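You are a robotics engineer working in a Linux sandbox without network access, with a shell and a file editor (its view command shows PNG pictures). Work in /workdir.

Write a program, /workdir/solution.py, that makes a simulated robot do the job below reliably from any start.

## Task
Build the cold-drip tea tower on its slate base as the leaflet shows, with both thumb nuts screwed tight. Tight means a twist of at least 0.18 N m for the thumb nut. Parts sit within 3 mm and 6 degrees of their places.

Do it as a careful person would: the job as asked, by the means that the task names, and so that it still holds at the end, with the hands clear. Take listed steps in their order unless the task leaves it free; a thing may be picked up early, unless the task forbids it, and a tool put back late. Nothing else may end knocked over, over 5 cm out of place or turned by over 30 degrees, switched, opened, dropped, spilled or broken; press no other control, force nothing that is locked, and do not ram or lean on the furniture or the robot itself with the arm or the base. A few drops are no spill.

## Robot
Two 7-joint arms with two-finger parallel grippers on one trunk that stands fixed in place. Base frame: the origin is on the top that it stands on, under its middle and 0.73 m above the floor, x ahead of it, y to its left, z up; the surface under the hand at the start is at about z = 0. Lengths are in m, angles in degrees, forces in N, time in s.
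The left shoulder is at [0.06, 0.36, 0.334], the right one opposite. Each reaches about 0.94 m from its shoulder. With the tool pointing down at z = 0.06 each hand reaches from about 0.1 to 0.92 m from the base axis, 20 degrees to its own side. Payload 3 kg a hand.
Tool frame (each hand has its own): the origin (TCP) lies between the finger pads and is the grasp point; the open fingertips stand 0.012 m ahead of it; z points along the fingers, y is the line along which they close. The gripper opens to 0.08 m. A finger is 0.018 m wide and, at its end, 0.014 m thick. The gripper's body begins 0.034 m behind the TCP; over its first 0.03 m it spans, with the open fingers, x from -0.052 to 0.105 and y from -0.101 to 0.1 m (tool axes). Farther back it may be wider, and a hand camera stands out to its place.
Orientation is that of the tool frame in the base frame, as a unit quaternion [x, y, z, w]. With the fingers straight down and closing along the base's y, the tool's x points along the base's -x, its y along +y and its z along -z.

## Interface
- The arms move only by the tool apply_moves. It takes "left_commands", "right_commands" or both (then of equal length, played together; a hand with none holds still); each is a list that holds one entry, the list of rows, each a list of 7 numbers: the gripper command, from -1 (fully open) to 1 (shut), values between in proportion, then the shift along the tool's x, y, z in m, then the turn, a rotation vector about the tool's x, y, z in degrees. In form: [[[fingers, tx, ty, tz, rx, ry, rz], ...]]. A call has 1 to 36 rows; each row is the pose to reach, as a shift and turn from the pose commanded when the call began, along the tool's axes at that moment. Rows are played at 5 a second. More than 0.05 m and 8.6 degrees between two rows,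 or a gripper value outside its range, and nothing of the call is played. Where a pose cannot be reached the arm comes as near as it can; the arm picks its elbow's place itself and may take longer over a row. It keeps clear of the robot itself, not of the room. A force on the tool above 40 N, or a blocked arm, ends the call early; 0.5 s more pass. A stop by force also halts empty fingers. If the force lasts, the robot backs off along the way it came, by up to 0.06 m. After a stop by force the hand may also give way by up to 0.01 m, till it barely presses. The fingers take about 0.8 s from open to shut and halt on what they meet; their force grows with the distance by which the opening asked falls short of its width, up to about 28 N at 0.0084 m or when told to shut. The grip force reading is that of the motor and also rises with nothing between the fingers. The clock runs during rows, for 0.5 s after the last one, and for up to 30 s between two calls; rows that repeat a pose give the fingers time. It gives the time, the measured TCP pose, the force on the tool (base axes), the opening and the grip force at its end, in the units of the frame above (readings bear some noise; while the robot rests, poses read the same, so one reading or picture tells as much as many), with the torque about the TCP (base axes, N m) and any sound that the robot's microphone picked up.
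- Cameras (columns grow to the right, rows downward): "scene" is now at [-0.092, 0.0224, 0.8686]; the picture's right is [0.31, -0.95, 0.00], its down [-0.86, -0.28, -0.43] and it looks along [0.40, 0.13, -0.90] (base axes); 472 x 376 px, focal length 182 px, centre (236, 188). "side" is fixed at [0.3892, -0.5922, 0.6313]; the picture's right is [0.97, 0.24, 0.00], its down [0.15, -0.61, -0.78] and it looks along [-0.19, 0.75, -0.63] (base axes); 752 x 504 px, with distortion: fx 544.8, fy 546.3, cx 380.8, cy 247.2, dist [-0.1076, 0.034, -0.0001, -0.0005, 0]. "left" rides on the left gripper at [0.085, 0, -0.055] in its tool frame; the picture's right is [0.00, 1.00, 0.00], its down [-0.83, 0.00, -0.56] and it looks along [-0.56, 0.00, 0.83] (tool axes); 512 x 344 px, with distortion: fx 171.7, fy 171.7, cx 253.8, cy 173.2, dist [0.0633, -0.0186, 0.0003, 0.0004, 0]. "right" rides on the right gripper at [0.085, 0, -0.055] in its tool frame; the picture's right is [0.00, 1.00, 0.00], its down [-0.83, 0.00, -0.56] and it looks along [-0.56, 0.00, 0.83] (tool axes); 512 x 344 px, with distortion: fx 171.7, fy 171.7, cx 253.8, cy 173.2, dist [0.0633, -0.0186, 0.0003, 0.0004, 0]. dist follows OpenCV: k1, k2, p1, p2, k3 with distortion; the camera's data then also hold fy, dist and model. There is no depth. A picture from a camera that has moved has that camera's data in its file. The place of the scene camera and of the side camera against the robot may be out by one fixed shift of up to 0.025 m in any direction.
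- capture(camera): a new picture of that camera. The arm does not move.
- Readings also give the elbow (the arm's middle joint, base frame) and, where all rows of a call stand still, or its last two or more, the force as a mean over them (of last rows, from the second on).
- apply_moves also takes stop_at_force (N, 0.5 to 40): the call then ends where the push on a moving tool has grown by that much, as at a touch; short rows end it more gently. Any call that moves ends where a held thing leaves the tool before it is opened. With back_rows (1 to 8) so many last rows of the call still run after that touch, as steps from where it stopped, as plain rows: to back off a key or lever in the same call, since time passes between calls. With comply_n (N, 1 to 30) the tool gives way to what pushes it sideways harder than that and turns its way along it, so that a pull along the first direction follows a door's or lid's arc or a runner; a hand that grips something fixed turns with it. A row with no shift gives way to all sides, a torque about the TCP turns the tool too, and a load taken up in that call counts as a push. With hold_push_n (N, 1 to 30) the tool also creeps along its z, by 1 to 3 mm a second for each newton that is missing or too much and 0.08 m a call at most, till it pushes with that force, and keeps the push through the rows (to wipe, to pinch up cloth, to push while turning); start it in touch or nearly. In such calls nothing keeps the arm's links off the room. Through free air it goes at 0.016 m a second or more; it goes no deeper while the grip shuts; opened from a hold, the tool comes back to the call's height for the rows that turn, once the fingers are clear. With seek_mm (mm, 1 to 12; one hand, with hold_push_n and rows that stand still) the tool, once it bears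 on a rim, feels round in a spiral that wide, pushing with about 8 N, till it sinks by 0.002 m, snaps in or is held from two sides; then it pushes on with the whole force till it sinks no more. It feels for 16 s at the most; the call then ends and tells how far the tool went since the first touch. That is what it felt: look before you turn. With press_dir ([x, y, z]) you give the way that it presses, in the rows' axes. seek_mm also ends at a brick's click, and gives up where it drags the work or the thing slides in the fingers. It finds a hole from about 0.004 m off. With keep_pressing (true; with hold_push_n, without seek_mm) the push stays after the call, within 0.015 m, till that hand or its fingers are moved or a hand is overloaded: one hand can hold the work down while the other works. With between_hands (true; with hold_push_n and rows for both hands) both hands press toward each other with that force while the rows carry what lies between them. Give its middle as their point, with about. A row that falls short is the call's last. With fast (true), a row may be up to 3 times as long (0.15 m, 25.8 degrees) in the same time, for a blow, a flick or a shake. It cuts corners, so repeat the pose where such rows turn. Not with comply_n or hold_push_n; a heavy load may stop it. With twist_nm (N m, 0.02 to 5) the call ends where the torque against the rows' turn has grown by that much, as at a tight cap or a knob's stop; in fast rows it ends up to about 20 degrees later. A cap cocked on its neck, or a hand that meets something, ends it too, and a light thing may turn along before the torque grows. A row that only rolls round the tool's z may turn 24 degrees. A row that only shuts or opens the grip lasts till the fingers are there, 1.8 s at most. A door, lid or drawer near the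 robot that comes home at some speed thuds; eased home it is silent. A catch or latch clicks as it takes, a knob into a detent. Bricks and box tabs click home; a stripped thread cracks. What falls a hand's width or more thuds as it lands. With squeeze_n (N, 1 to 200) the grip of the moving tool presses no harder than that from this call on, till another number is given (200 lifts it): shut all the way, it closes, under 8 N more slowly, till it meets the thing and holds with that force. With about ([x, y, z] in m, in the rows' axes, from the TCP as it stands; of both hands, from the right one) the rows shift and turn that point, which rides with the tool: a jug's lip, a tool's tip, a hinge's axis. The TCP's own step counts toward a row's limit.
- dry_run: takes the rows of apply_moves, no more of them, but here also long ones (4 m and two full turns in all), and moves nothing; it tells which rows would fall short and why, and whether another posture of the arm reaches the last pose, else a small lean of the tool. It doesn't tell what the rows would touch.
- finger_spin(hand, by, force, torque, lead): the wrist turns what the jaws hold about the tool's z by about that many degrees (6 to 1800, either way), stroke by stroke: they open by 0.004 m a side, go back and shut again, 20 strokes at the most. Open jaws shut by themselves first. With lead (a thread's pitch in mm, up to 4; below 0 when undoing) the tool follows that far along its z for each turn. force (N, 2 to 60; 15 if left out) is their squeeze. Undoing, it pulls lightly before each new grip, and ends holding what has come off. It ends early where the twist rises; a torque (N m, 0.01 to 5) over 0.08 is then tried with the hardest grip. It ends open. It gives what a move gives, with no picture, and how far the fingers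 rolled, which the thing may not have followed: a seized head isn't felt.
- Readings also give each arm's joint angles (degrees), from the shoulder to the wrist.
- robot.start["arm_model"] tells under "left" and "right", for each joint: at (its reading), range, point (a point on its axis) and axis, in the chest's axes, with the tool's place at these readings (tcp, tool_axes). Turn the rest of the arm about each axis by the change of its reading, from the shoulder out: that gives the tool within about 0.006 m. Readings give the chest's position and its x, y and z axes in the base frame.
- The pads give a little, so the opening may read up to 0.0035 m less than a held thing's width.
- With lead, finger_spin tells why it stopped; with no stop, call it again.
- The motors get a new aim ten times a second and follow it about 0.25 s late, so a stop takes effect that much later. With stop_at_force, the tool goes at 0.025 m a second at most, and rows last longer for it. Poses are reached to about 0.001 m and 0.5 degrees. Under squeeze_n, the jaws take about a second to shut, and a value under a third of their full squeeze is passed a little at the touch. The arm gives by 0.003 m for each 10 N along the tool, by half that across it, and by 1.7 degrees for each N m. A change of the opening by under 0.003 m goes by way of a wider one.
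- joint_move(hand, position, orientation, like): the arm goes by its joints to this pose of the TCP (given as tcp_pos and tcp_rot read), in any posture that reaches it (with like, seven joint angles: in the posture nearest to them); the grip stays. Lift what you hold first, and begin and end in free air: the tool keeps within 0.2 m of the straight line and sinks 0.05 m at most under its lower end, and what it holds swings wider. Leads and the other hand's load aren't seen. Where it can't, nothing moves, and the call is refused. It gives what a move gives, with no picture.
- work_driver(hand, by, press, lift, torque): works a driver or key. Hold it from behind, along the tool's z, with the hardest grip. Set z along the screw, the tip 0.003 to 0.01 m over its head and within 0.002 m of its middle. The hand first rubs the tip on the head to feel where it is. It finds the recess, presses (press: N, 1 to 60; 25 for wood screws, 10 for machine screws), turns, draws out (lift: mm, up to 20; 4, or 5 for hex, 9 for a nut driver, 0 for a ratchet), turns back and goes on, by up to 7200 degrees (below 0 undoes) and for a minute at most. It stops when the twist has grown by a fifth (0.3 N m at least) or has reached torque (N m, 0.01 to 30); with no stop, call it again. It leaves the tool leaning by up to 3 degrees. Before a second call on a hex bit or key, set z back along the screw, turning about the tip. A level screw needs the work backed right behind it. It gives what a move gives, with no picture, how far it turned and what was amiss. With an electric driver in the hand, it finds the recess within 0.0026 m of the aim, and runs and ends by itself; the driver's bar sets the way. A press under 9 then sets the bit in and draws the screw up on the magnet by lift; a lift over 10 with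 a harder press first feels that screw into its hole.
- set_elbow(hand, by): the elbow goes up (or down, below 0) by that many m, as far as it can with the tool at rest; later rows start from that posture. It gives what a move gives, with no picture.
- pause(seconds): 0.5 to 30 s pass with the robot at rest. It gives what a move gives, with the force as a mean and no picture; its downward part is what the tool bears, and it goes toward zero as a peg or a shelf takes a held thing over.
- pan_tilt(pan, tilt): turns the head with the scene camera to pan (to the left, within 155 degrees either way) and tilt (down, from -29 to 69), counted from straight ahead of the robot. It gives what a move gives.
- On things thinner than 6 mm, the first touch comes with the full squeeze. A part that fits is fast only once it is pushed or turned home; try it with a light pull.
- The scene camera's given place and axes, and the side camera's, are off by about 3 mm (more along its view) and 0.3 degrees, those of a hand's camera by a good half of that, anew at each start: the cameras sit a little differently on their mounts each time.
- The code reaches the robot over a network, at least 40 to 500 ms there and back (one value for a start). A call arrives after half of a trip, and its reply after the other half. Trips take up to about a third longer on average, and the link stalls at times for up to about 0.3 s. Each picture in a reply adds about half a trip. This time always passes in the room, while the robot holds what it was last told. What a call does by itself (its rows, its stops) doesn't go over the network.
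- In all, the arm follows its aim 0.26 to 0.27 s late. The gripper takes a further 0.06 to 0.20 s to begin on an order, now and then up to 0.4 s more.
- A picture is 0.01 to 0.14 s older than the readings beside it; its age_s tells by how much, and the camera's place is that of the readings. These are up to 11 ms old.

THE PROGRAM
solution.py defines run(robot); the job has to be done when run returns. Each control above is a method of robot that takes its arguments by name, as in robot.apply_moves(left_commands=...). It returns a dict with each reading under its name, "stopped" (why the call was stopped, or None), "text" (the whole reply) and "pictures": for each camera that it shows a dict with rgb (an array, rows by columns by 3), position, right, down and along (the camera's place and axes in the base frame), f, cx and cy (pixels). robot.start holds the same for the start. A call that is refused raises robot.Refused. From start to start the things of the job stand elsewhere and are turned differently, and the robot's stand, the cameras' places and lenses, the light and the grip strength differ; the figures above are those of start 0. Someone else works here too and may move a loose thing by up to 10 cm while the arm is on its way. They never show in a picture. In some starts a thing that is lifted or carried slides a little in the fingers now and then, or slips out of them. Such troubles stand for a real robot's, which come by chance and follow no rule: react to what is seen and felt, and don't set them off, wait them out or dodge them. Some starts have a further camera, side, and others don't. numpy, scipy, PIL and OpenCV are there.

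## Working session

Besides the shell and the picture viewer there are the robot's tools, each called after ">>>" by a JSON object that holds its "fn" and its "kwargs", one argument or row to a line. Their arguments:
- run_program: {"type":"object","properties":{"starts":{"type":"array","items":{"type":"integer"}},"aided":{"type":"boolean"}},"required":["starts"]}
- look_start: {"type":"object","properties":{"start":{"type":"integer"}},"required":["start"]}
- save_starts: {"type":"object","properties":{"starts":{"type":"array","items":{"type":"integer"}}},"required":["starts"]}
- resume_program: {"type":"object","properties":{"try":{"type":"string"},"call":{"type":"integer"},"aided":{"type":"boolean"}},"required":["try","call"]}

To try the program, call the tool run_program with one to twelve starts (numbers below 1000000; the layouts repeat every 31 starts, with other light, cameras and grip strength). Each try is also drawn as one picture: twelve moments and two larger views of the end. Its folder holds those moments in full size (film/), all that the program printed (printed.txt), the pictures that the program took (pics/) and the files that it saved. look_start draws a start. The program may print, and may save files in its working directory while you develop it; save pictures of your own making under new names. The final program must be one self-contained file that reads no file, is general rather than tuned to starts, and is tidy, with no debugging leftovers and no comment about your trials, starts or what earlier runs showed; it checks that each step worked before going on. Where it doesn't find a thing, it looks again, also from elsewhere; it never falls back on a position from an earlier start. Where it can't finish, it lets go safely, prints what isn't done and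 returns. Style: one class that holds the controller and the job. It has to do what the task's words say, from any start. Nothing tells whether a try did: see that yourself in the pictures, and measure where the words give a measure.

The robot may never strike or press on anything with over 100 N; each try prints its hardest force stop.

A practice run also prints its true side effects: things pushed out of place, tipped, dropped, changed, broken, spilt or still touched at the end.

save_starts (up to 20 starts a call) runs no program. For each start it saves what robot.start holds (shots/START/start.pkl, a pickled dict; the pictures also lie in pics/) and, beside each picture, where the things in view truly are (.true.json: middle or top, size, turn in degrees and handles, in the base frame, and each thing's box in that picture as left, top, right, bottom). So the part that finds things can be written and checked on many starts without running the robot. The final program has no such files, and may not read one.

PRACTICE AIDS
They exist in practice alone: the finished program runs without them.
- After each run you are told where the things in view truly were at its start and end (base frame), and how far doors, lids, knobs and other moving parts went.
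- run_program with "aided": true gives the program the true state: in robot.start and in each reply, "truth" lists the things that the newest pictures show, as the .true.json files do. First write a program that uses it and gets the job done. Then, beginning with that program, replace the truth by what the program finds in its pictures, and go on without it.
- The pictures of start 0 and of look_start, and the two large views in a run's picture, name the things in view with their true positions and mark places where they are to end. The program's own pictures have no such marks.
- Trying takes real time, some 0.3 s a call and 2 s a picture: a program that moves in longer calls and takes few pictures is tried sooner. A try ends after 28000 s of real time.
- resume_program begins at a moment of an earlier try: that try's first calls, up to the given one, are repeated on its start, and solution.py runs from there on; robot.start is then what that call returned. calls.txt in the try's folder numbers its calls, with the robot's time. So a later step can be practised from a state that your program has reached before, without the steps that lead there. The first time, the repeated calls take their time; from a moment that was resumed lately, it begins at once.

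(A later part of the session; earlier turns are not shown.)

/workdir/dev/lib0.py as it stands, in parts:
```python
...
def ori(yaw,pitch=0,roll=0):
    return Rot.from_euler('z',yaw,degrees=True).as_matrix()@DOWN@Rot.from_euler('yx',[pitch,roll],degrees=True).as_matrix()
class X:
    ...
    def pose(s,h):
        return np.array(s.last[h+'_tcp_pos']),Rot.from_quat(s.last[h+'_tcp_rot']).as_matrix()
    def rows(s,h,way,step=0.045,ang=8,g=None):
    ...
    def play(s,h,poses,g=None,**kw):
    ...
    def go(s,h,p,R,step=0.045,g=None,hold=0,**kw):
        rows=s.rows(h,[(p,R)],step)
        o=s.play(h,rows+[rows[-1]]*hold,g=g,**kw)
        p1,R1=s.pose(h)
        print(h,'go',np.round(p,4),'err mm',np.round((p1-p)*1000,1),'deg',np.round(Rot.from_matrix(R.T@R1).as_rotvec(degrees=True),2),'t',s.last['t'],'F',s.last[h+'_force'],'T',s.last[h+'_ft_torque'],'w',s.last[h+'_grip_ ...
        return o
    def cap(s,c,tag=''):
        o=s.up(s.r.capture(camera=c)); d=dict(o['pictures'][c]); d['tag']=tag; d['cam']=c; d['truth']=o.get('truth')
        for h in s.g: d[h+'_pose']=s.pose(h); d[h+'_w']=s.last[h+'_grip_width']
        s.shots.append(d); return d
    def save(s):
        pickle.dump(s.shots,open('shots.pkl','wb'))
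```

View /workdir/tmp/c.png

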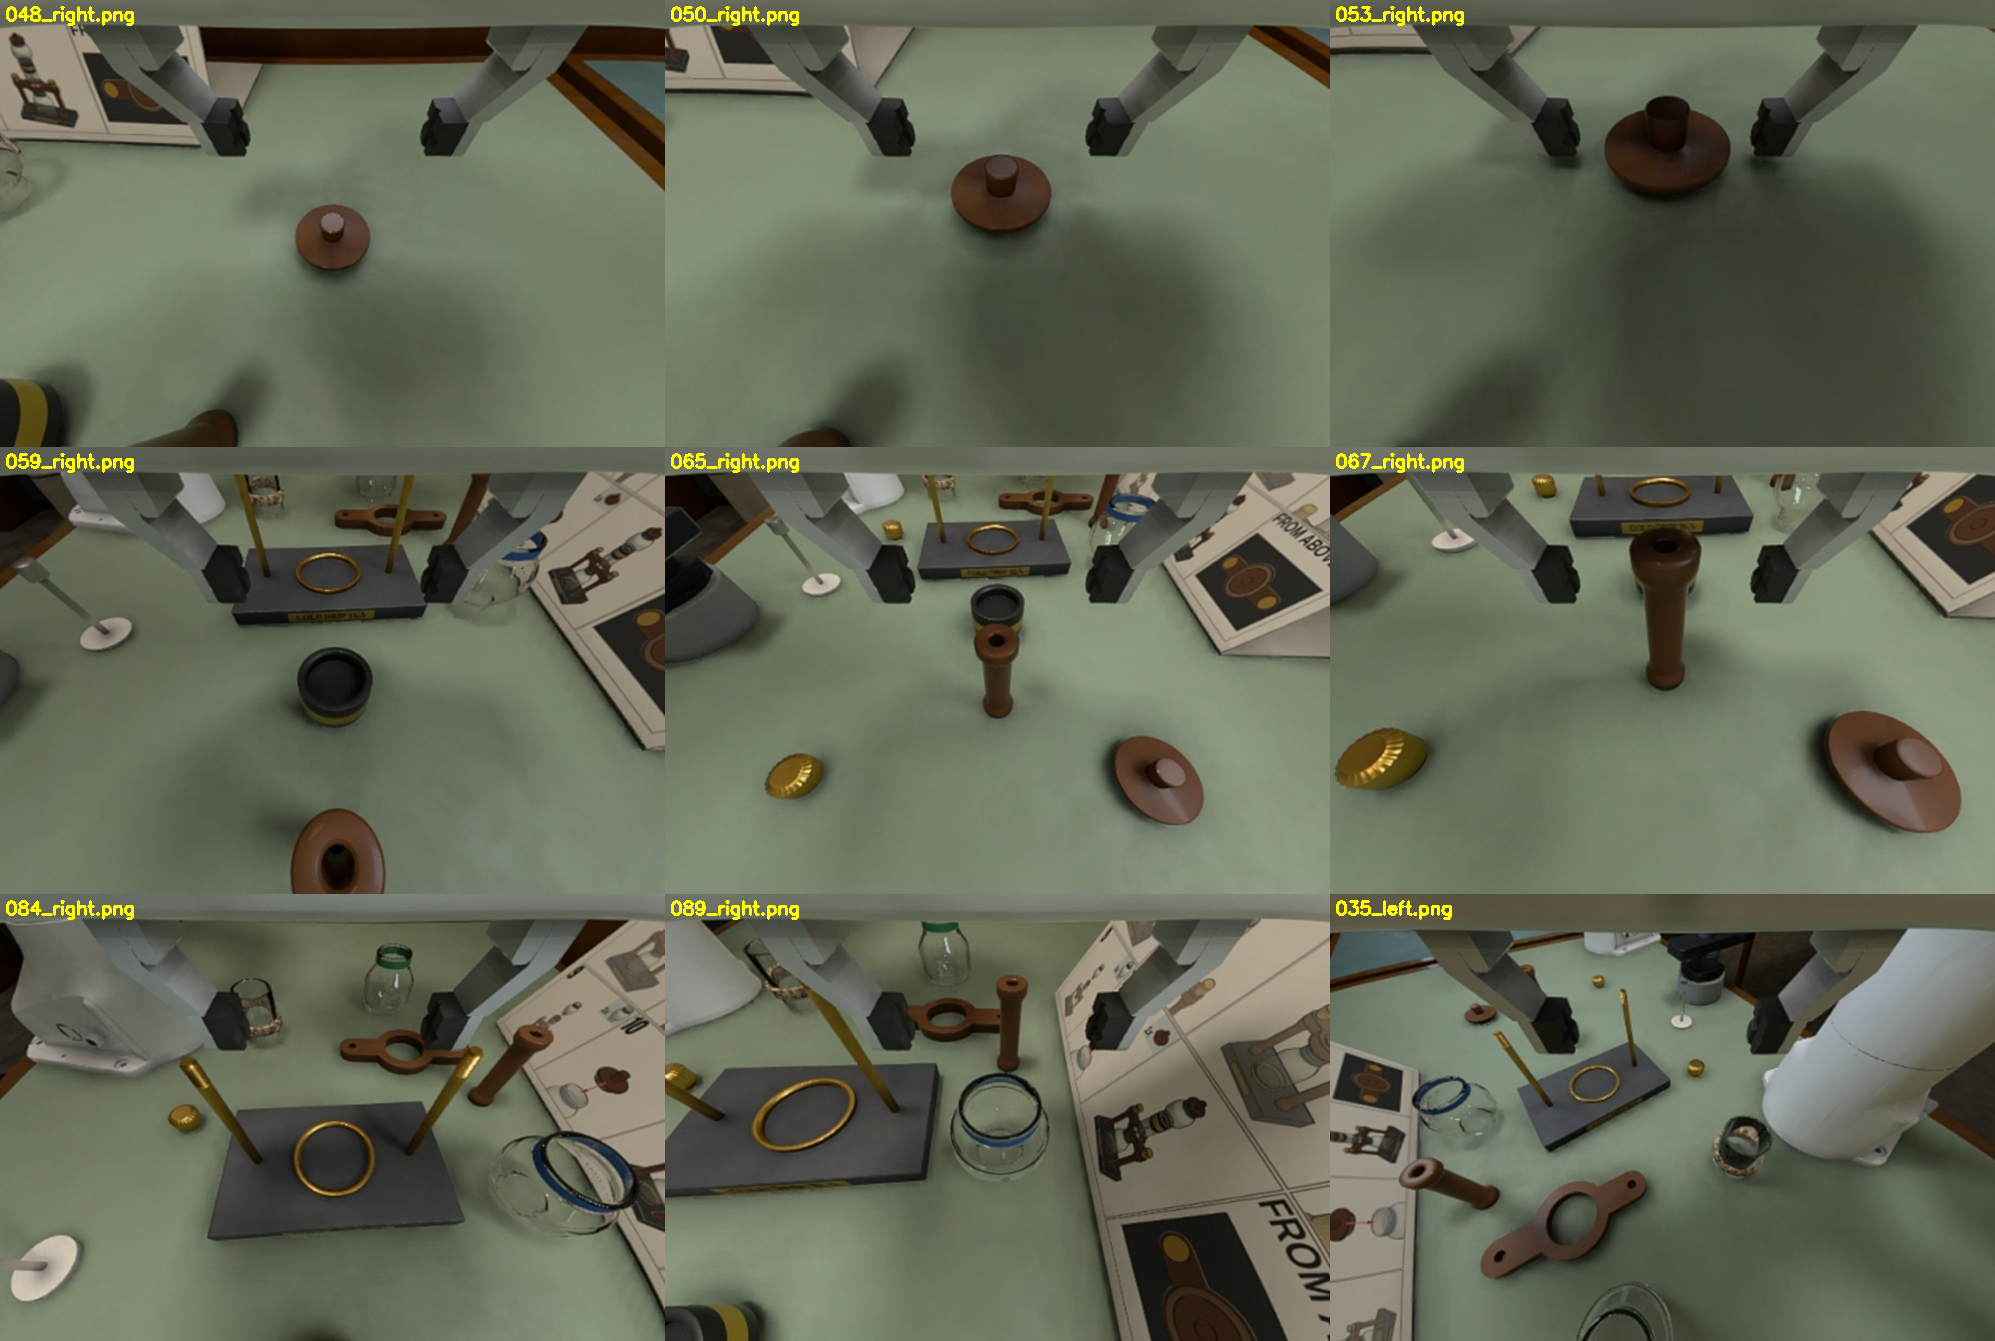

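View /workdir/tmp/d.png

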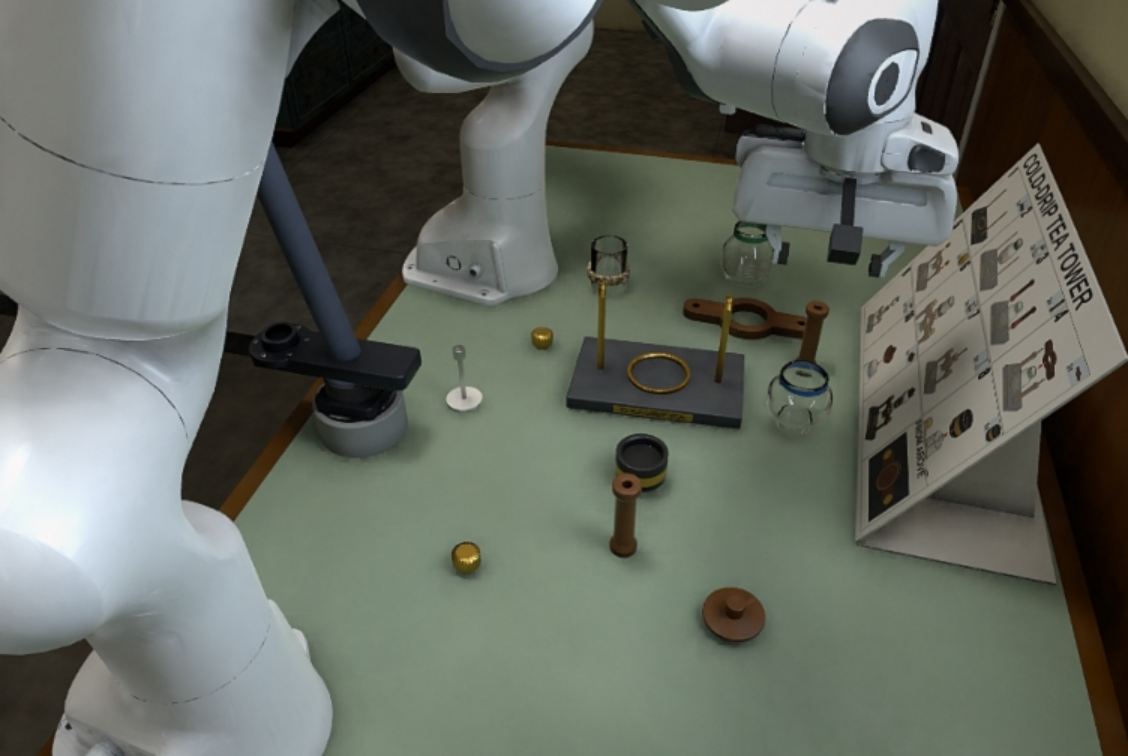

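```bash
cd /workdir; cat > dev/truth.py <<'EOF'
import pickle,json,glob,numpy as np
def layout(s):
    th={}
    for f in sorted(glob.glob(f'/workdir/shots/{s}/pics/*.true.json')):
        for t in json.load(open(f))['things']:
            th[(t['name'],tuple(t['centre']))]=t
    return list(th.values())
EOF
python3 - <<'EOF'
import sys; sys.path.insert(0,'/workdir/dev')
from truth import *
for s in range(31):
    L=layout(s); b=[t for t in L if t['name']=='slate base'][0]['centre']
    d=lambda c,y: np.hypot(c[0]-.06,c[1]-y)
    out=[]
    for t in L:
        if t['name'] in('slate base','leaflet'): continue
        c=t['centre']; l,r=d(c,.36),d(c,-.36)
        ok=lambda v:0.31<v<0.76
        if not(ok(l) or ok(r)): out.append(f"{t['name']} ({c[0]:.2f},{c[1]:.2f}) L{l:.2f} R{r:.2f} !!")
        elif min(l,r)<0.2 or c[0]<0.12: out.append(f"{t['name']} ({c[0]:.2f},{c[1]:.2f})")
    print(s,f'base L{d(b,.36):.2f} R{d(b,-.36):.2f}',out)
EOF
python3 - <<'EOF'
import pickle,numpy as np
np.set_printoptions(precision=4,suppress=True)
from scipy.spatial.transform import Rotation as Rot
for s in (0,5):
  st=pickle.load(open(f'/workdir/shots/{s}/start.pkl','rb'))
  for h in('left','right'):
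    m=st['arm_model'][h]; P=np.array(m['point']);A=np.array(m['axis']);q=-np.radians(m['at'])
    R=np.eye(3);t=np.zeros(3);print(h)
    for i in range(7):
        print('  ',R@P[i]+t,R@A[i])
        Q=Rot.from_rotvec(A[i]*q[i]).as_matrix(); t=t+R@(P[i]-Q@P[i]);R=R@Q
    print(R@m['tcp']+t,(R@np.array(m['tool_axes']).T).T.ravel())
EOF
```

```text
0 base L0.33 R0.57 ['leaf chamber (0.21,0.35)', 'filter (0.10,0.07)', 'thumb nut (0.15,0.20)']
1 base L0.35 R0.52 ['yoke (0.23,0.45) L0.19 R0.82 !!', 'filter (0.10,0.21)', 'thumb nut (0.12,-0.18)']
2 base L0.49 R0.53 ['carafe (0.20,0.43) L0.15 R0.80 !!', 'pillar (0.29,0.38) L0.23 R0.77 !!', 'leaf chamber (0.37,0.35) L0.31 R0.77 !!', 'thumb nut (0.11,0.20)']
3 base L0.31 R0.49 ['carafe (0.25,0.49) L0.23 R0.87 !!']
4 base L0.44 R0.36 ['pillar (0.15,0.20)']
5 base L0.32 R0.60 ['carafe (0.18,0.58) L0.25 R0.95 !!', 'pillar (0.27,0.42) L0.22 R0.81 !!', 'thumb nut (0.33,0.43) L0.28 R0.84 !!']
6 base L0.48 R0.43 ['leaf chamber (0.22,0.29)', 'globe lid (0.05,-0.20)', 'thumb nut (0.11,-0.01)']
7 base L0.46 R0.43 ['pillar (0.11,0.17)', 'pillar (0.32,-0.37) L0.78 R0.26 !!', 'leaf chamber (0.19,0.38)', 'globe lid (0.10,-0.23)']
8 base L0.40 R0.46 ['filter (0.21,0.24)', 'thumb nut (0.22,0.32)']
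9 base L0.40 R0.42 ['pillar (0.16,-0.22)', 'leaf chamber (0.14,0.19)']
10 base L0.32 R0.46 ['carafe (0.21,0.34)', 'leaf chamber (-0.01,0.20)', 'filter (0.21,-0.24)', 'globe lid (0.09,-0.17)']
11 base L0.51 R0.39 ['leaf chamber (0.11,0.13)', 'drip valve (0.07,-0.18)']
12 base L0.49 R0.48 ['pillar (0.12,-0.23)']
13 base L0.28 R0.60 ['carafe (0.36,0.38) L0.31 R0.80 !!', 'pillar (0.10,0.17)', 'leaf chamber (0.19,0.56) L0.24 R0.93 !!', 'thumb nut (0.23,0.46) L0.20 R0.84 !!']
14 base L0.32 R0.50 ['carafe (0.18,0.47) L0.16 R0.84 !!']
15 base L0.33 R0.58 ['leaf chamber (0.13,0.53) L0.18 R0.89 !!', 'filter (0.22,0.30)', 'thumb nut (0.26,0.40) L0.21 R0.79 !!']
16 base L0.38 R0.56 ['carafe (0.26,0.33)', 'drip valve (0.12,-0.12)']
17 base L0.32 R0.48 ['pillar (0.07,0.14)', 'leaf chamber (0.20,0.46) L0.17 R0.83 !!']
18 base L0.41 R0.61 ['leaf chamber (0.13,0.53) L0.18 R0.89 !!', 'thumb nut (0.31,0.47) L0.28 R0.87 !!']
19 base L0.39 R0.51 ['pillar (0.18,0.26)', 'pillar (0.11,0.05)', 'leaf chamber (0.27,0.48) L0.24 R0.87 !!', 'drip valve (0.16,-0.19)', 'thumb nut (0.08,0.13)']
20 base L0.32 R0.60 ['pillar (0.14,0.46) L0.13 R0.83 !!', 'leaf chamber (0.17,0.25)']
21 base L0.44 R0.37 ['drip valve (0.17,-0.28)']
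22 base L0.29 R0.50 ['carafe (0.22,0.48) L0.20 R0.86 !!', 'leaf chamber (0.20,0.34)', 'filter (0.19,-0.21)', 'thumb nut (0.14,0.49) L0.15 R0.86 !!']
23 base L0.51 R0.34 ['carafe (0.11,0.23)', 'filter (0.23,-0.33)']
24 base L0.34 R0.48 ['leaf chamber (0.06,0.20)', 'thumb nut (0.18,0.39) L0.12 R0.76 !!']
25 base L0.39 R0.42 ['thumb nut (0.28,0.47) L0.24 R0.85 !!']
26 base L0.37 R0.51 ['pillar (0.18,0.39) L0.12 R0.76 !!', 'leaf chamber (0.35,0.36) L0.30 R0.78 !!', 'thumb nut (0.20,0.33)', 'thumb nut (0.10,-0.22)']
27 base L0.24 R0.63 ['carafe (0.21,0.50) L0.21 R0.87 !!', 'pillar (0.21,0.40) L0.16 R0.77 !!', 'thumb nut (0.34,0.43) L0.28 R0.84 !!']
28 base L0.32 R0.60 []
29 base L0.38 R0.50 ['carafe (0.22,0.31)', 'drip valve (0.05,-0.10)']
30 base L0.34 R0.47 ['leaf chamber (0.23,0.47) L0.20 R0.85 !!', 'thumb nut (0.06,0.23)']
left
   [0.06 0.36 0.  ] [ 0.  0. -1.]
   [0.06 0.36 0.  ] [-0.0001  1.      0.    ]
   [0.06  0.36  0.316] [ 0. -0. -1.]
   [0.1424 0.36   0.3161] [-0.0001  1.     -0.    ]
   [0.0599 0.3601 0.7001] [ 0.0002 -0.0001 -1.    ]
   [0.0599 0.3601 0.7001] [-0.      1.     -0.0001]
   [-0.0281  0.36    0.8071] [ 0.0001 -0.0001 -1.    ]
[-0.0281  0.3601  0.9071] [ 1.      0.0001  0.0001 -0.0001  1.     -0.0001 -0.0001  0.0001  1.    ]
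right
   [ 0.06 -0.36  0.  ] [0. 0. 1.]
   [ 0.06 -0.36  0.  ] [-0.0001  1.      0.    ]
   [ 0.06  -0.36   0.316] [ 0. -0.  1.]
   [ 0.1425 -0.36    0.316 ] [-0.0001  1.     -0.0001]
   [ 0.06 -0.36  0.7 ] [0.0001 0.     1.    ]
   [ 0.06 -0.36  0.7 ] [-0.0001  1.     -0.0001]
   [-0.0281 -0.36    0.8071] [0.     0.0001 1.    ]
[-0.0281 -0.36    0.9071] [ 1.      0.0001 -0.     -0.0001  1.     -0.0001  0.      0.0001  1.    ]
left
   [0.06 0.36 0.  ] [ 0.  0. -1.]
   [0.06 0.36 0.  ] [0. 1. 0.]
   [0.06  0.36  0.316] [ 0.0001 -0.     -1.    ]
   [0.1425 0.36   0.316 ] [ 0.0001  1.     -0.    ]
   [0.06   0.3601 0.7   ] [ 0.     -0.0001 -1.    ]
   [0.06   0.3601 0.7   ] [ 0.0001  1.     -0.    ]
   [-0.028  0.36   0.807] [-0. -0. -1.]
[-0.028  0.36   0.907] [ 1.     -0.0001 -0.      0.0001  1.     -0.      0.      0.      1.    ]
right
   [ 0.06 -0.36  0.  ] [0. 0. 1.]
   [ 0.06 -0.36  0.  ] [-0.  1.  0.]
   [ 0.06   -0.36    0.3161] [0. 0. 1.]
   [ 0.1425 -0.3599  0.316 ] [-0.0001  1.      0.    ]
   [ 0.06 -0.36  0.7 ] [ 0.0001 -0.      1.    ]
   [ 0.06 -0.36  0.7 ] [-0.0001  1.      0.    ]
   [-0.0281 -0.36    0.807 ] [ 0.0001 -0.      1.    ]
[-0.0281 -0.36    0.907 ] [ 1.     -0.     -0.0001  0.      1.      0.      0.0001 -0.      1.    ]
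```

```bash
cd /workdir; cat dev/lib0.py > solution.py; cat >> solution.py <<'EOF'
def run(robot):
    x=X(robot)
    h='right'
    P=[0.40,-0.40]
    x.go(h,[0.45,-0.40,0.2],ori(0))
    def probe(R,z0,P=P):
        x.go(h,[*P,z0+0.03],R)
        x.go(h,[*P,z0],R,hold=1)
        o=x.play(h,x.rows(h,[([*P,0.0],R)],step=0.004),stop_at_force=3)
        p,Q=x.pose(h); print('PROBE tool-down dir',np.round(Q.T@[0,0,-1],3),'z',p[2],x.last[h+'_force'],x.last[h+'_ft_torque'])
        x.go(h,[*P,z0+0.03],R)
    for pit,z0 in ((0,0.025),(-20,0.03),(-30,0.035),(-40,0.04),(-50,0.05),(-60,0.06)):
        probe(ori(0,pit),z0,[0.33,-0.40] if pit<-25 else P)
    x.go(h,[0.45,-0.4,0.15],ori(0))
    for pit,z0 in ((15,0.03),(25,0.04),(35,0.055)):
        probe(ori(0,pit),z0,[0.55,-0.40])
    x.go(h,[0.45,-0.4,0.15],ori(0))
    x.go(h,[0.45,-0.4,0.15],ori(0),g=1,hold=4)
    x.cap(h,'shut')
    probe(ori(0),0.025,[0.45,-0.4])
    probe(ori(0,0,25),0.04,[0.45,-0.4])
    x.go(h,[0.45,-0.4,0.15],ori(0),g=-1,hold=4)
    # look at each other
    x.go(h,[0.42,-0.15,0.3],ori(0))
    x.go('left',[0.42,0.25,0.4],ori(-90))
    x.go('left',[0.42,0.12,0.30],ori(-90,45)); x.cap('left','hand')
    x.go(h,[0.42,-0.15,0.3],ori(90));  x.cap('left','hand')
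    x.go(h,[0.42,-0.15,0.3],ori(-90));  x.cap('left','hand')
    x.go('left',[0.42,0.3,0.35],ori(-90))
    x.go('left',[0.40,0.3,0.35],ori(-120)); x.cap('left','mast')
    x.go('left',[0.25,0.05,0.25],ori(-150)); x.cap('left','mast')
    x.go('left',[0.45,0.35,0.35],ori(-60))
    x.go(h,[0.35,-0.1,0.3],ori(90))
    x.go(h,[0.2,0.0,0.25],ori(120));x.cap(h,'mast')
    x.go(h,[0.2,0.15,0.2],ori(120));x.cap(h,'mast')
    x.cap('side')
    x.save()
EOF
```

```text
(no output)
```

>>> {"fn": "run_program", "kwargs": {
  "starts": [0],
  "aided": true
}}

```text
start 0: the program ran to its end; ended at 104 s after 70 calls; force stops 2, the hardest at 40 N; side effects: none; picture: runs/005_start0/film.png
truly, at the start (base frame, m): slate base middle [0.312, 0.151, 0.07], turned 3.0 degrees; carafe middle [0.395, 0.427, 0.04], turned 48.0 degrees; pillar middle [0.485, 0.234, 0.045], turned -172.0 degrees; pillar middle [0.32, -0.097, 0.045], turned 85.0 degrees; yoke middle [0.407, 0.312, 0.007], turned -3.0 degrees; leaf chamber middle [0.209, 0.353, 0.034], turned 102.0 degrees; filter middle [0.097, 0.07, 0.039], turned 20.0 degrees; drip valve middle [0.319, -0.002, 0.02], turned 145.0 degrees; water globe middle [0.475, 0.122, 0.037], turned -102.0 degrees; globe lid middle [0.432, -0.155, 0.014], turned 94.0 degrees; thumb nut middle [0.155, 0.198, 0.011], turned 64.0 degrees; thumb nut middle [0.18, -0.154, 0.011], turned -154.0 degrees; leaflet middle [0.645, 0.164, 0.133], turned -92.0 degrees
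truly, at the end (base frame, m): slate base middle [0.312, 0.151, 0.07], turned 3.0 degrees; carafe middle [0.395, 0.427, 0.04], turned 48.0 degrees; pillar middle [0.485, 0.234, 0.045], turned -172.0 degrees; pillar middle [0.32, -0.097, 0.045], turned 85.0 degrees; yoke middle [0.407, 0.312, 0.007], turned -3.0 degrees; leaf chamber middle [0.209, 0.353, 0.034], turned 102.0 degrees; filter middle [0.097, 0.07, 0.039], turned 20.0 degrees; drip valve middle [0.319, -0.002, 0.02], turned 145.0 degrees; water globe middle [0.475, 0.122, 0.037], turned -102.0 degrees; globe lid middle [0.432, -0.155, 0.014], turned 94.0 degrees; thumb nut middle [0.155, 0.198, 0.011], turned 64.0 degrees; thumb nut middle [0.18, -0.154, 0.011], turned -154.0 degrees; leaflet middle [0.645, 0.164, 0.133], turned -92.0 degrees
4 -0.09] t 64.6 F [0.1, -0.7, -0.9] T [-0.01, -0.02, 0.04] w 0.0001 21.1 q [-18.5, 11.4, 15.4, 151.0, -62.3, 32.0, 54.3]
right go [ 0.45 -0.4   0.15] err mm [-0.4  0.6 -1.5] deg [0.11 0.11 0.  ] t 66.9 F [-0.6, -0.8, 0.4] T [-0.02, -0.02, 0.03] w 0.0803 0.1 q [-22.7, -5.8, 17.7, 157.7, 3.5, 28.0, -8.2]
right go [ 0.42 -0.15  0.3 ] err mm [ 3.9 -0.2  1.3] deg [ 0.   -0.11  0.23] t 69.1 F [0.4, -0.7, 0.3] T [0.03, -0.02, 0.02] w 0.0803 0.0 q [-5.9, -24.3, 34.4, 144.3, 16.0, 57.1, 17.5]
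left go [0.42 0.25 0.4 ] err mm [-0.2 -0.6 -0.5] deg [-0.16 -0.    0.16] t 72.3 F [-0.6, 0.1, 0.3] T [0.0, 0.01, -0.02] w 0.0799 0.0 q [18.3, -33.1, -0.9, 140.7, -0.6, 72.2, -72.6]
left go [0.42 0.12 0.3 ] err mm [0.4 3.6 5.1] deg [ 0.17 -1.77 -0.19] t 74.2 F [-0.5, 0.6, 1.0] T [0.0, 0.01, 0.02] w 0.0799 0.0 q [20.7, 0.5, 25.7, 123.2, -28.1, 90.7, -34.7]
right go [ 0.42 -0.15  0.3 ] err mm [-3.4  0.2 -1.1] deg [ 0.    0.   -0.16] t 77.8 F [-0.3, 0.3, 0.5] T [0.01, -0.03, 0.02] w 0.0803 0.1 q [11.2, -22.0, 18.8, 145.8, 8.4, 55.5, -66.4]
right go [ 0.42 -0.15  0.3 ] err mm [-0.4  1.   0.7] deg [-0.41 -0.08 -0.16] t 83.5 F [0.1, -0.7, 0.3] T [0.01, 0.01, 0.0] w 0.0803 0.3 q [95.6, -42.3, -59.6, 142.9, -39.3, 67.3, -208.6]
left go [0.42 0.3  0.35] err mm [ 0.5  3.7 -1.2] deg [-0.32 -0.    0.4 ] t 86.0 F [-0.1, -0.2, -0.2] T [-0.01, 0.02, -0.02] w 0.0799 0.1 q [14.7, -33.9, -5.3, 148.7, -3.3, 64.9, -78.6]
left go [0.4  0.3  0.35] err mm [ 0.6 -0.9 -0.2] deg [-0.08 -0.31 -0.26] t 87.5 F [-0.5, -0.9, 0.0] T [-0.01, 0.0, 0.04] w 0.0799 0.1 q [21.3, -38.1, -10.1, 151.0, -6.4, 66.8, -103.9]
left go [0.25 0.05 0.25] err mm [-3.  -3.5 -0.4] deg [ 0.39 -0.13 -0.02] t 90.1 F [0.4, -0.9, -0.2] T [0.05, 0.02, 0.01] w 0.0799 0.0 q [48.0, -25.9, 11.7, 157.7, 6.9, 48.3, -96.0]
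left go [0.45 0.35 0.35] err mm [1.5 3.7 0.6] deg [ 0.04 -0.16  0.  ] t 93.6 F [0.4, -0.2, -0.5] T [-0.01, 0.02, 0.04] w 0.0799 0.0 q [5.7, -28.6, -4.4, 144.4, -2.1, 64.0, -57.2]
right go [ 0.35 -0.1   0.3 ] err mm [ 0.8 -1.3  0.8] deg [ 0.    0.   -0.16] t 99.0 F [0.1, 0.6, -0.4] T [0.0, 0.01, 0.0] w 0.0803 0.0 q [65.3, -27.9, -22.9, 149.6, -12.6, 57.1, -38.4]
right go [0.2  0.   0.25] err mm [-2.2 -0.6  0.2] deg [0.06 0.1  0.  ] t 100.7 F [-0.4, -0.7, -0.5] T [0.02, -0.04, 0.05] w 0.0803 0.0 q [82.8, -22.3, -14.2, 154.5, -7.4, 47.6, -45.3]
right go [0.2  0.15 0.2 ] err mm [-0.1  2.1 -0.8] deg [-0.2   0.11  0.1 ] t 102.7 F [-0.3, -0.3, 0.2] T [-0.01, 0.03, -0.04] w 0.0803 0.0 q [85.6, 8.0, -10.9, 130.0, 2.3, 42.3, -46.8]
```

```bash
cd /workdir; grep -n -B1 -E "PROBE|STOP" runs/005_start0/printed.txt | cut -c1-200; python3 - <<'EOF'
import pickle,cv2,numpy as np
S=pickle.load(open('runs/005_start0/shots.pkl','rb'))
ims=[cv2.resize(s['rgb'][::-1,::-1,::-1] if s['cam']!='side' else s['rgb'][:,:,::-1],(660,443),interpolation=cv2.INTER_CUBIC) for s in S]
cv2.imwrite('tmp/a.png',np.vstack([np.hstack(ims[i:i+3]) for i in (0,3,6)]))
EOF
```

```text
3-right go [ 0.4   -0.4    0.025] err mm [ 1.2 -0.6  0.5] deg [-0.23  0.11 -0.11] t 5.0 F [0.1, -0.7, 1.0] T [-0.01, 0.02, -0.04] w 0.0798 0.0 q [-2.6, 16.1, -0.6, 162.6, 14.7, 1.3, -17.8]
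4:STOP stopped in row 6 (right hand): the force on the tool passed its limit at 40 N (the readings are from after the stop); the commanded pose is now the measured one
5:PROBE tool-down dir [-0.004  0.002  1.   ] z 0.0125 [0.4, -0.2, -0.3] [0.02, 0.03, -0.01]
--
8-right go [ 0.4  -0.4   0.03] err mm [2.3 0.8 4.5] deg [-0.23  0.3   0.04] t 10.3 F [0.6, -0.2, -0.4] T [-0.03, -0.03, 0.02] w 0.0798 0.0 q [-19.9, 23.4, 11.0, 170.1, 1.1, -32.6, -11.5]
9:PROBE tool-down dir [ 0.329 -0.002  0.944] z 0.0311 [0.8, -0.6, 0.2] [0.0, 0.02, 0.02]
--
12-right go [ 0.33  -0.4    0.035] err mm [61.7 -0.4 23.8] deg [-0.19  9.02  0.17] t 14.8 F [-0.1, -0.2, -0.6] T [0.0, 0.03, -0.02] w 0.0798 0.1 q [4.6, 17.6, -17.8, 173.6, -18.1, -32.4, 5.7]
13:PROBE tool-down dir [ 0.358 -0.004  0.934] z 0.0566 [0.8, -0.1, -0.8] [-0.01, 0.01, 0.01]
--
16-right go [ 0.33 -0.4   0.04] err mm [61.6 -1.  16.6] deg [-0.18 19.02  0.19] t 18.9 F [0.2, 0.4, -0.5] T [0.0, 0.03, 0.02] w 0.0798 0.0 q [-2.9, 17.6, -9.7, 173.6, -13.6, -32.4, 1.3]
17:PROBE tool-down dir [ 0.358 -0.004  0.934] z 0.0567 [-0.2, -0.2, 0.2] [0.01, 0.0, -0.01]
--
20-right go [ 0.33 -0.4   0.05] err mm [61.6 -1.   6.6] deg [-0.16 29.02  0.2 ] t 22.8 F [0.8, 0.1, 0.5] T [0.02, 0.01, 0.01] w 0.0798 0.1 q [-2.9, 17.6, -9.7, 173.6, -13.6, -32.4, 1.3]
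21:PROBE tool-down dir [ 0.358 -0.004  0.934] z 0.0556 [1.0, -0.5, -0.4] [0.01, -0.02, -0.01]
--
24-right go [ 0.33 -0.4   0.06] err mm [61.9 -1.2 -4.3] deg [-0.14 39.02  0.22] t 26.7 F [-0.2, 0.5, -0.4] T [-0.01, -0.04, -0.01] w 0.0798 0.1 q [-8.5, 17.7, -3.4, 173.7, -10.0, -32.4, -2.1]
25:PROBE tool-down dir [ 0.365 -0.004  0.931] z 0.0555 [0.3, 0.4, -0.4] [-0.01, 0.0, 0.03]
--
29-right go [ 0.55 -0.4   0.03] err mm [-1.   0.1  1.3] deg [ 0.11 -0.07  0.01] t 33.1 F [-0.9, 0.0, 0.6] T [0.0, 0.03, 0.03] w 0.0798 0.1 q [-37.2, 34.2, 31.0, 125.4, -28.4, 43.5, 15.4]
30:STOP stopped in row 6 (right hand): the force on the tool passed its limit at 40 N (the readings are from after the stop); the commanded pose is now the measured one
31:PROBE tool-down dir [-0.258  0.002  0.966] z 0.0143 [-0.5, 0.6, 0.1] [0.0, -0.01, 0.0]
--
34-right go [ 0.55 -0.4   0.04] err mm [ 0.7 -0.3 -2.6] deg [ 0.09 -0.04  0.14] t 38.5 F [0.0, -0.4, 0.8] T [0.01, -0.04, -0.05] w 0.0798 0.0 q [-34.3, 37.5, 30.3, 117.2, -24.1, 58.1, 12.7]
35:STOP stopped in row 8 (right hand): the force on the tool changed by as much as was asked; the commanded pose now lies on the row's line, as far along as the tool got
36:PROBE tool-down dir [-0.422  0.002  0.907] z 0.015 [-0.1, -0.2, 1.3] [0.03, 0.02, 0.03]
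--
39-right go [ 0.55  -0.4    0.055] err mm [0.6 0.1 1.2] deg [-0.11  0.02 -0.03] t 44.4 F [-0.1, -0.1, 0.2] T [-0.01, -0.02, 0.02] w 0.0798 0.1 q [-32.3, 40.5, 30.4, 108.7, -21.1, 73.2, 11.1]
40:STOP stopped in row 12 (right hand): the force on the tool changed by as much as was asked; the commanded pose now lies on the row's line, as far along as the tool got
41:PROBE tool-down dir [-0.572  0.     0.82 ] z 0.0153 [0.4, 0.3, -0.4] [-0.04, -0.03, 0.0]
--
46-right go [ 0.45  -0.4    0.025] err mm [-1.2  0.8 -0.9] deg [-0.23  0.11  0.11] t 55.5 F [0.6, -0.3, 0.1] T [0.0, 0.01, 0.0] w 0.0001 20.7 q [-34.6, 21.8, 19.4, 152.0, -43.0, 10.2, 26.2]
47:STOP stopped in row 5 (right hand): the force on the tool changed by as much as was asked; the commanded pose now lies on the row's line, as far along as the tool got
48:PROBE tool-down dir [-0.002 -0.004  1.   ] z 0.0124 [-0.1, -0.5, 1.1] [0.0, 0.01, 0.0]
--
51-right go [ 0.45 -0.4   0.04] err mm [ 0.7 -1.3 -0.6] deg [-0.29  0.06 -0.25] t 61.1 F [-0.3, -0.4, 0.1] T [0.01, 0.01, 0.0] w 0.0001 20.9 q [-18.3, 17.9, 14.0, 148.3, -69.2, 31.0, 60.3]
52:STOP stopped in row 8 (right hand): the force on the tool changed by as much as was asked; the commanded pose now lies on the row's line, as far along as the tool got
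53:PROBE tool-down dir [-0.     0.424  0.906] z 0.0169 [0.5, 1.1, 1.1] [0.0, 0.03, 0.06]
```

View /workdir/tmp/a.png

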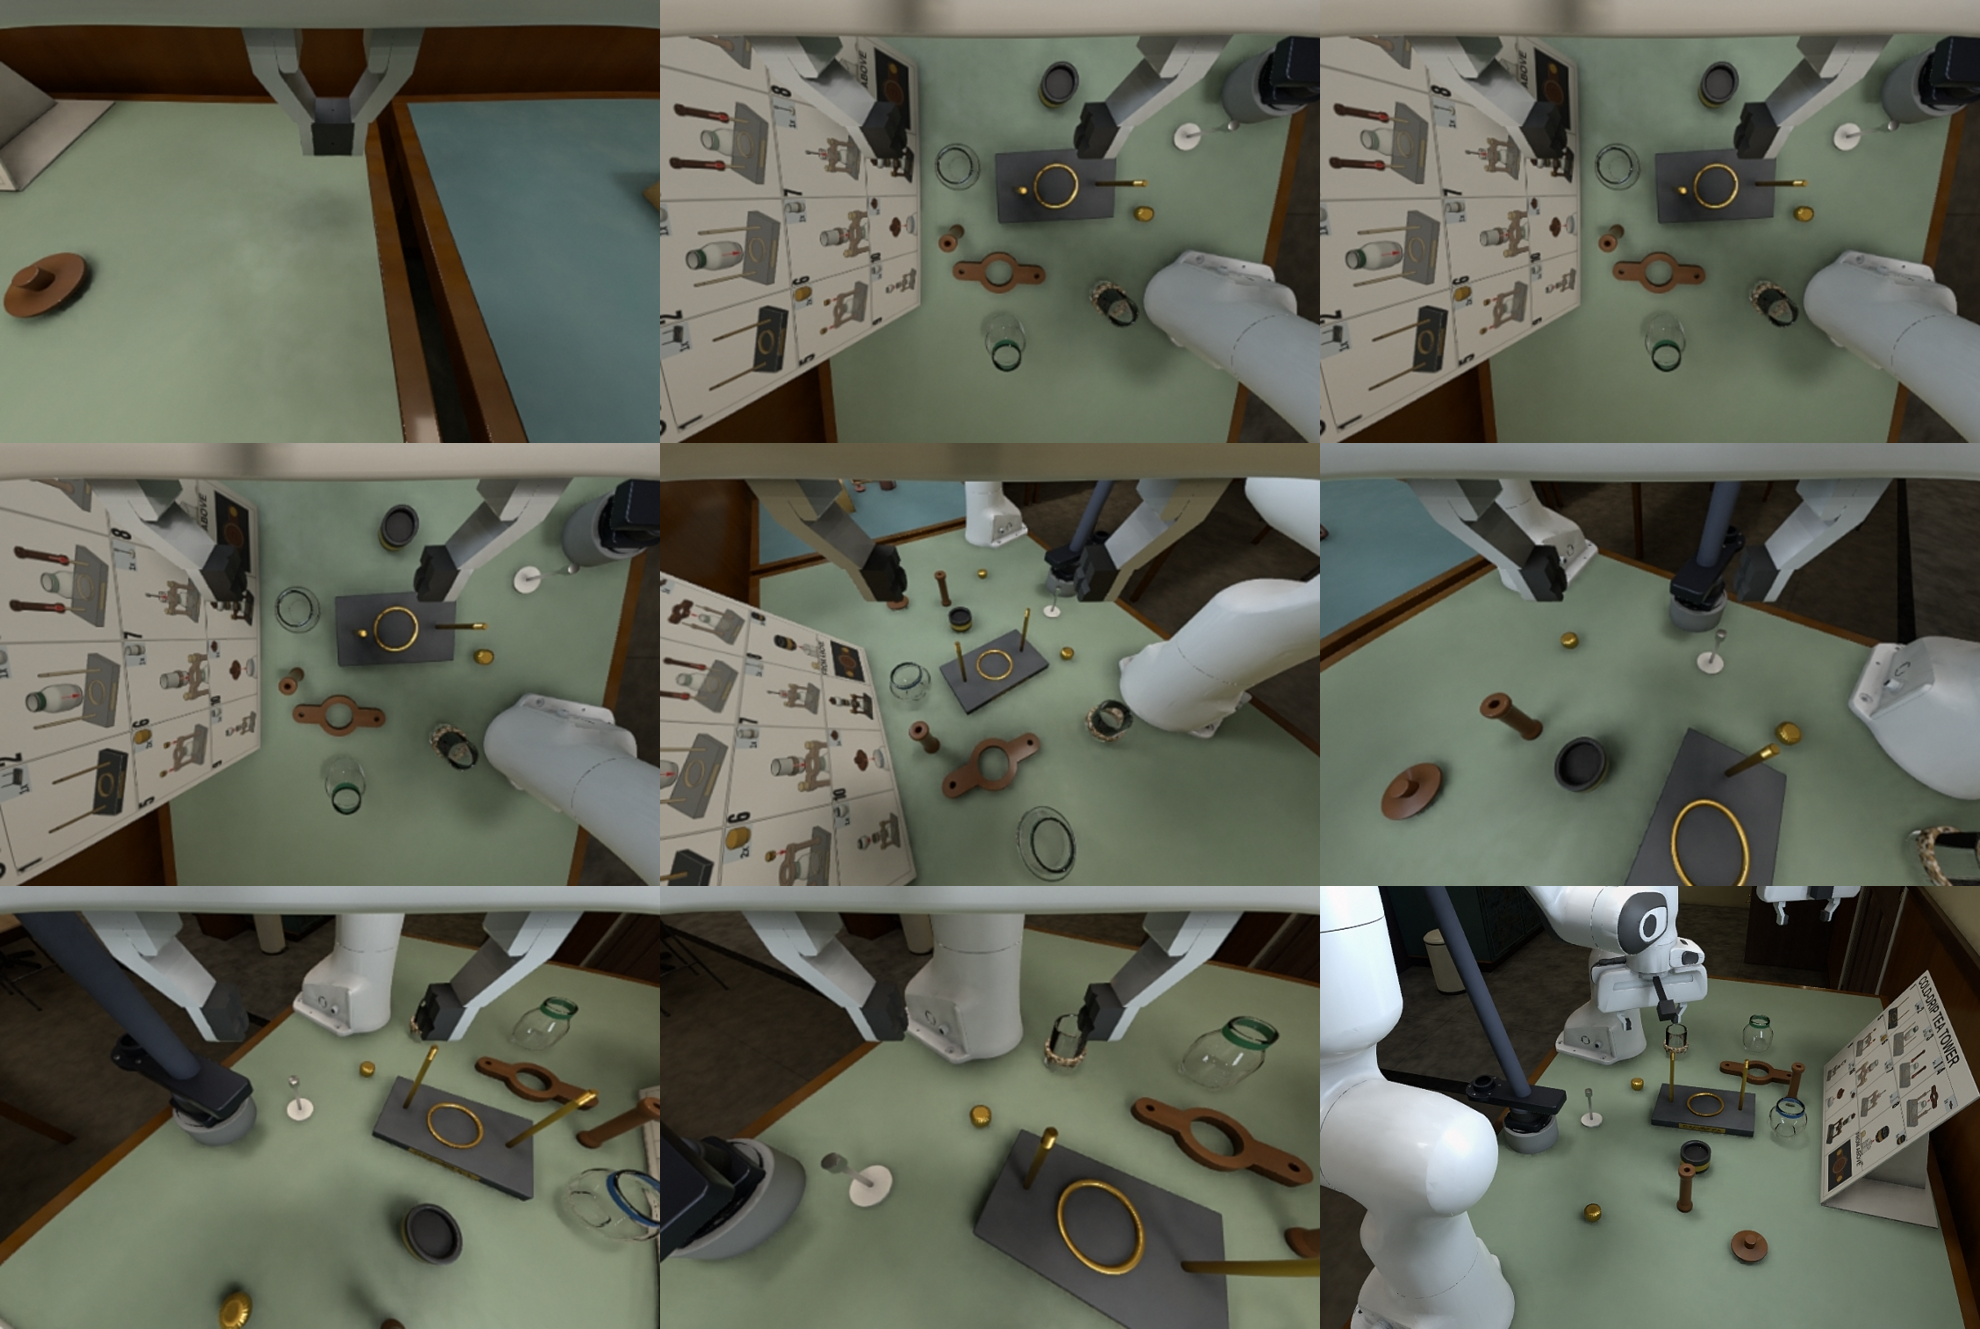

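```bash
cd /workdir; cat > dev/geo.py <<'EOF'
import numpy as np, cv2, pickle
def proj(c,P):
    P=np.asarray(P,float); d=P-np.array(c['position'])
    z=d@np.array(c['along']); z=np.maximum(z,1e-3); x=d@np.array(c['right'])/z; y=d@np.array(c['down'])/z
    k=c.get('dist',np.zeros(5)); r2=x*x+y*y; f=1+k[0]*r2+k[1]*r2*r2
    u=x*f+2*k[2]*x*y+k[3]*(r2+2*x*x); v=y*f+k[2]*(r2+2*y*y)+2*k[3]*x*y
    return np.stack([u*c['f']+c['cx'],v*c.get('fy',c['f'])+c['cy']],-1)
def ray(c,uv):
    K=np.array([[c['f'],0,c['cx']],[0,c.get('fy',c['f']),c['cy']],[0,0,1.]])
    n=cv2.undistortPointsIter(np.array(uv,float).reshape(-1,1,2),K,np.array(c.get('dist',np.zeros(5))),None,None,(3,50,1e-9)).reshape(-1,2)
    d=n[:,:1]*c['right']+n[:,1:]*c['down']+c['along']; return d/np.linalg.norm(d,axis=1)[:,None]
def circle(x,y,z,r,n=48):
    a=np.linspace(0,2*np.pi,n); return np.stack([x+r*np.cos(a),y+r*np.sin(a),0*a+z],1)
def box(c,h,R=np.eye(3)):
    o=[(-1,-1,-1),(1,-1,-1),(1,1,-1),(-1,1,-1),(-1,-1,-1),(-1,-1,1),(1,-1,1),(1,-1,-1),(1,-1,1),(1,1,1),(1,1,-1),(1,1,1),(-1,1,1),(-1,1,-1),(-1,1,1),(-1,-1,1)]
    return np.array(c)+(np.array(o)*h)@R.T
class Canvas:
    def __init__(s,c,sc=2,gain=1.0):
        s.c=c;s.sc=sc;s.im=cv2.resize(np.clip(c['rgb'][:,:,::-1]*gain,0,255).astype(np.uint8),None,fx=sc,fy=sc,interpolation=cv2.INTER_CUBIC)
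    def px(s,P): return (proj(s.c,P)+0.5)*s.sc-0.5
    def line(s,P,col=(0,0,255)):
        cv2.polylines(s.im,[np.round(np.clip(s.px(P),-9e3,9e3)*16).astype(np.int32)],False,col,1,cv2.LINE_AA,4)
    def sphere(s,p,r,col=(0,0,255)):
        d=np.array(p)-s.c['position']; L=np.linalg.norm(d); d/=L
        if d@s.c['along']<0.45 or L<r*1.5: return
        u=np.cross(d,[0.1,0.2,1]);u/=np.linalg.norm(u);v=np.cross(d,u);a=np.linspace(0,2*np.pi,30)[:,None]
        s.line(p+r*(u*np.cos(a)+v*np.sin(a)),col)
def rot(ax,a):
    c,s=np.cos(a),np.sin(a)
    return np.array([[c,-s,0],[s,c,0],[0,0,1]]) if ax=='z' else np.array([[c,0,s],[0,1,0],[-s,0,c]])
def frames(h,q):
    sg=1 if h=='right' else -1; a=np.radians(q)*[sg,1,sg,1,sg,1,sg]
    offs=[(0.06,-sg*0.36,0.334),(0,0,0),(0,0,0.316),(0.0825,0,0),(-0.0825,0,0.384),(0,0,0),(-0.088,0,0.207)]
    p=np.zeros(3);R=np.eye(3);out=[]
    for o,ax,ai in zip(offs,'zyzyzyz',a):
        p=p+R@o;R=R@rot(ax,ai);out.append((p,R))
    return out
EOF
python3 - <<'EOF'
import sys; sys.path.insert(0,'/workdir/dev')
from geo import *
ims=[]
for s,cam in ((0,'side'),(2,'side'),(4,'side'),(9,'side'),(11,'side'),(5,'side')):
    st=pickle.load(open(f'/workdir/shots/{s}/start.pkl','rb'))
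    cv=Canvas(st['pictures'][cam],1.3,1.3)
    for h in('left','right'):
        F=frames(h,st[h+'_joint angles']); 
        if s==0: print(F[6][0],st[h+'_tcp_pos'])
        sp=[(4,(0,0.08,0),0.05),(4,(0,0.07,-0.1),0.035),(4,(0,0,0),0.052),(4,(0,0,-0.23),0.06),(5,(-0.088,0,0),0.052),(6,(0,0,-0.14),0.047),(6,(0,0.07,-0.135),0.03),(0,(0,0.065,0),0.065),(0,(0,-0.065,0),0.065),(3,(0,0.05,0),0.06),(3,(0,-0.05,0),0.06),(6,(0.092,0,-0.066),0.022)]
        for i,o,r in sp: cv.sphere(F[i][0]+F[i][1]@o,r)
        cv.line(box(F[6][0]+F[6][1]@(0,0,-0.078),(0.032,0.104,0.044),F[6][1]),(0,255,0))
        y=0.36 if h=='left' else -0.36
        cv.line(box((-0.017,y,0.06),(0.077,0.095,0.06)),(255,255,0)); cv.line(circle(0.06,y,0,0.075),(255,255,0)); cv.line(circle(0.06,y,0.15,0.058),(255,255,0))
    cv.line(circle(-0.03,0,0,0.052),(0,255,255));cv.line(circle(-0.03,0,0.05,0.052),(0,255,255))
    cv.line(box((-0.035,0,0.10),(0.09,0.028,0.01)),(0,255,255))
    for z in(0.12,0.3,0.5): cv.line(circle(-0.03-0.1*(z-0.11),0,z,0.02),(0,255,255))
    ims.append(cv.im)
cv2.imwrite('/workdir/tmp/a.png',np.vstack([np.hstack(ims[i:i+2]) for i in(0,2,4)]))
EOF
```

```text
[0.56988207 0.34843321 0.25445791] [0.5698, 0.3493, 0.2546]
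[ 0.52809507 -0.1413376   0.33641703] [0.5283, -0.1414, 0.337]
```

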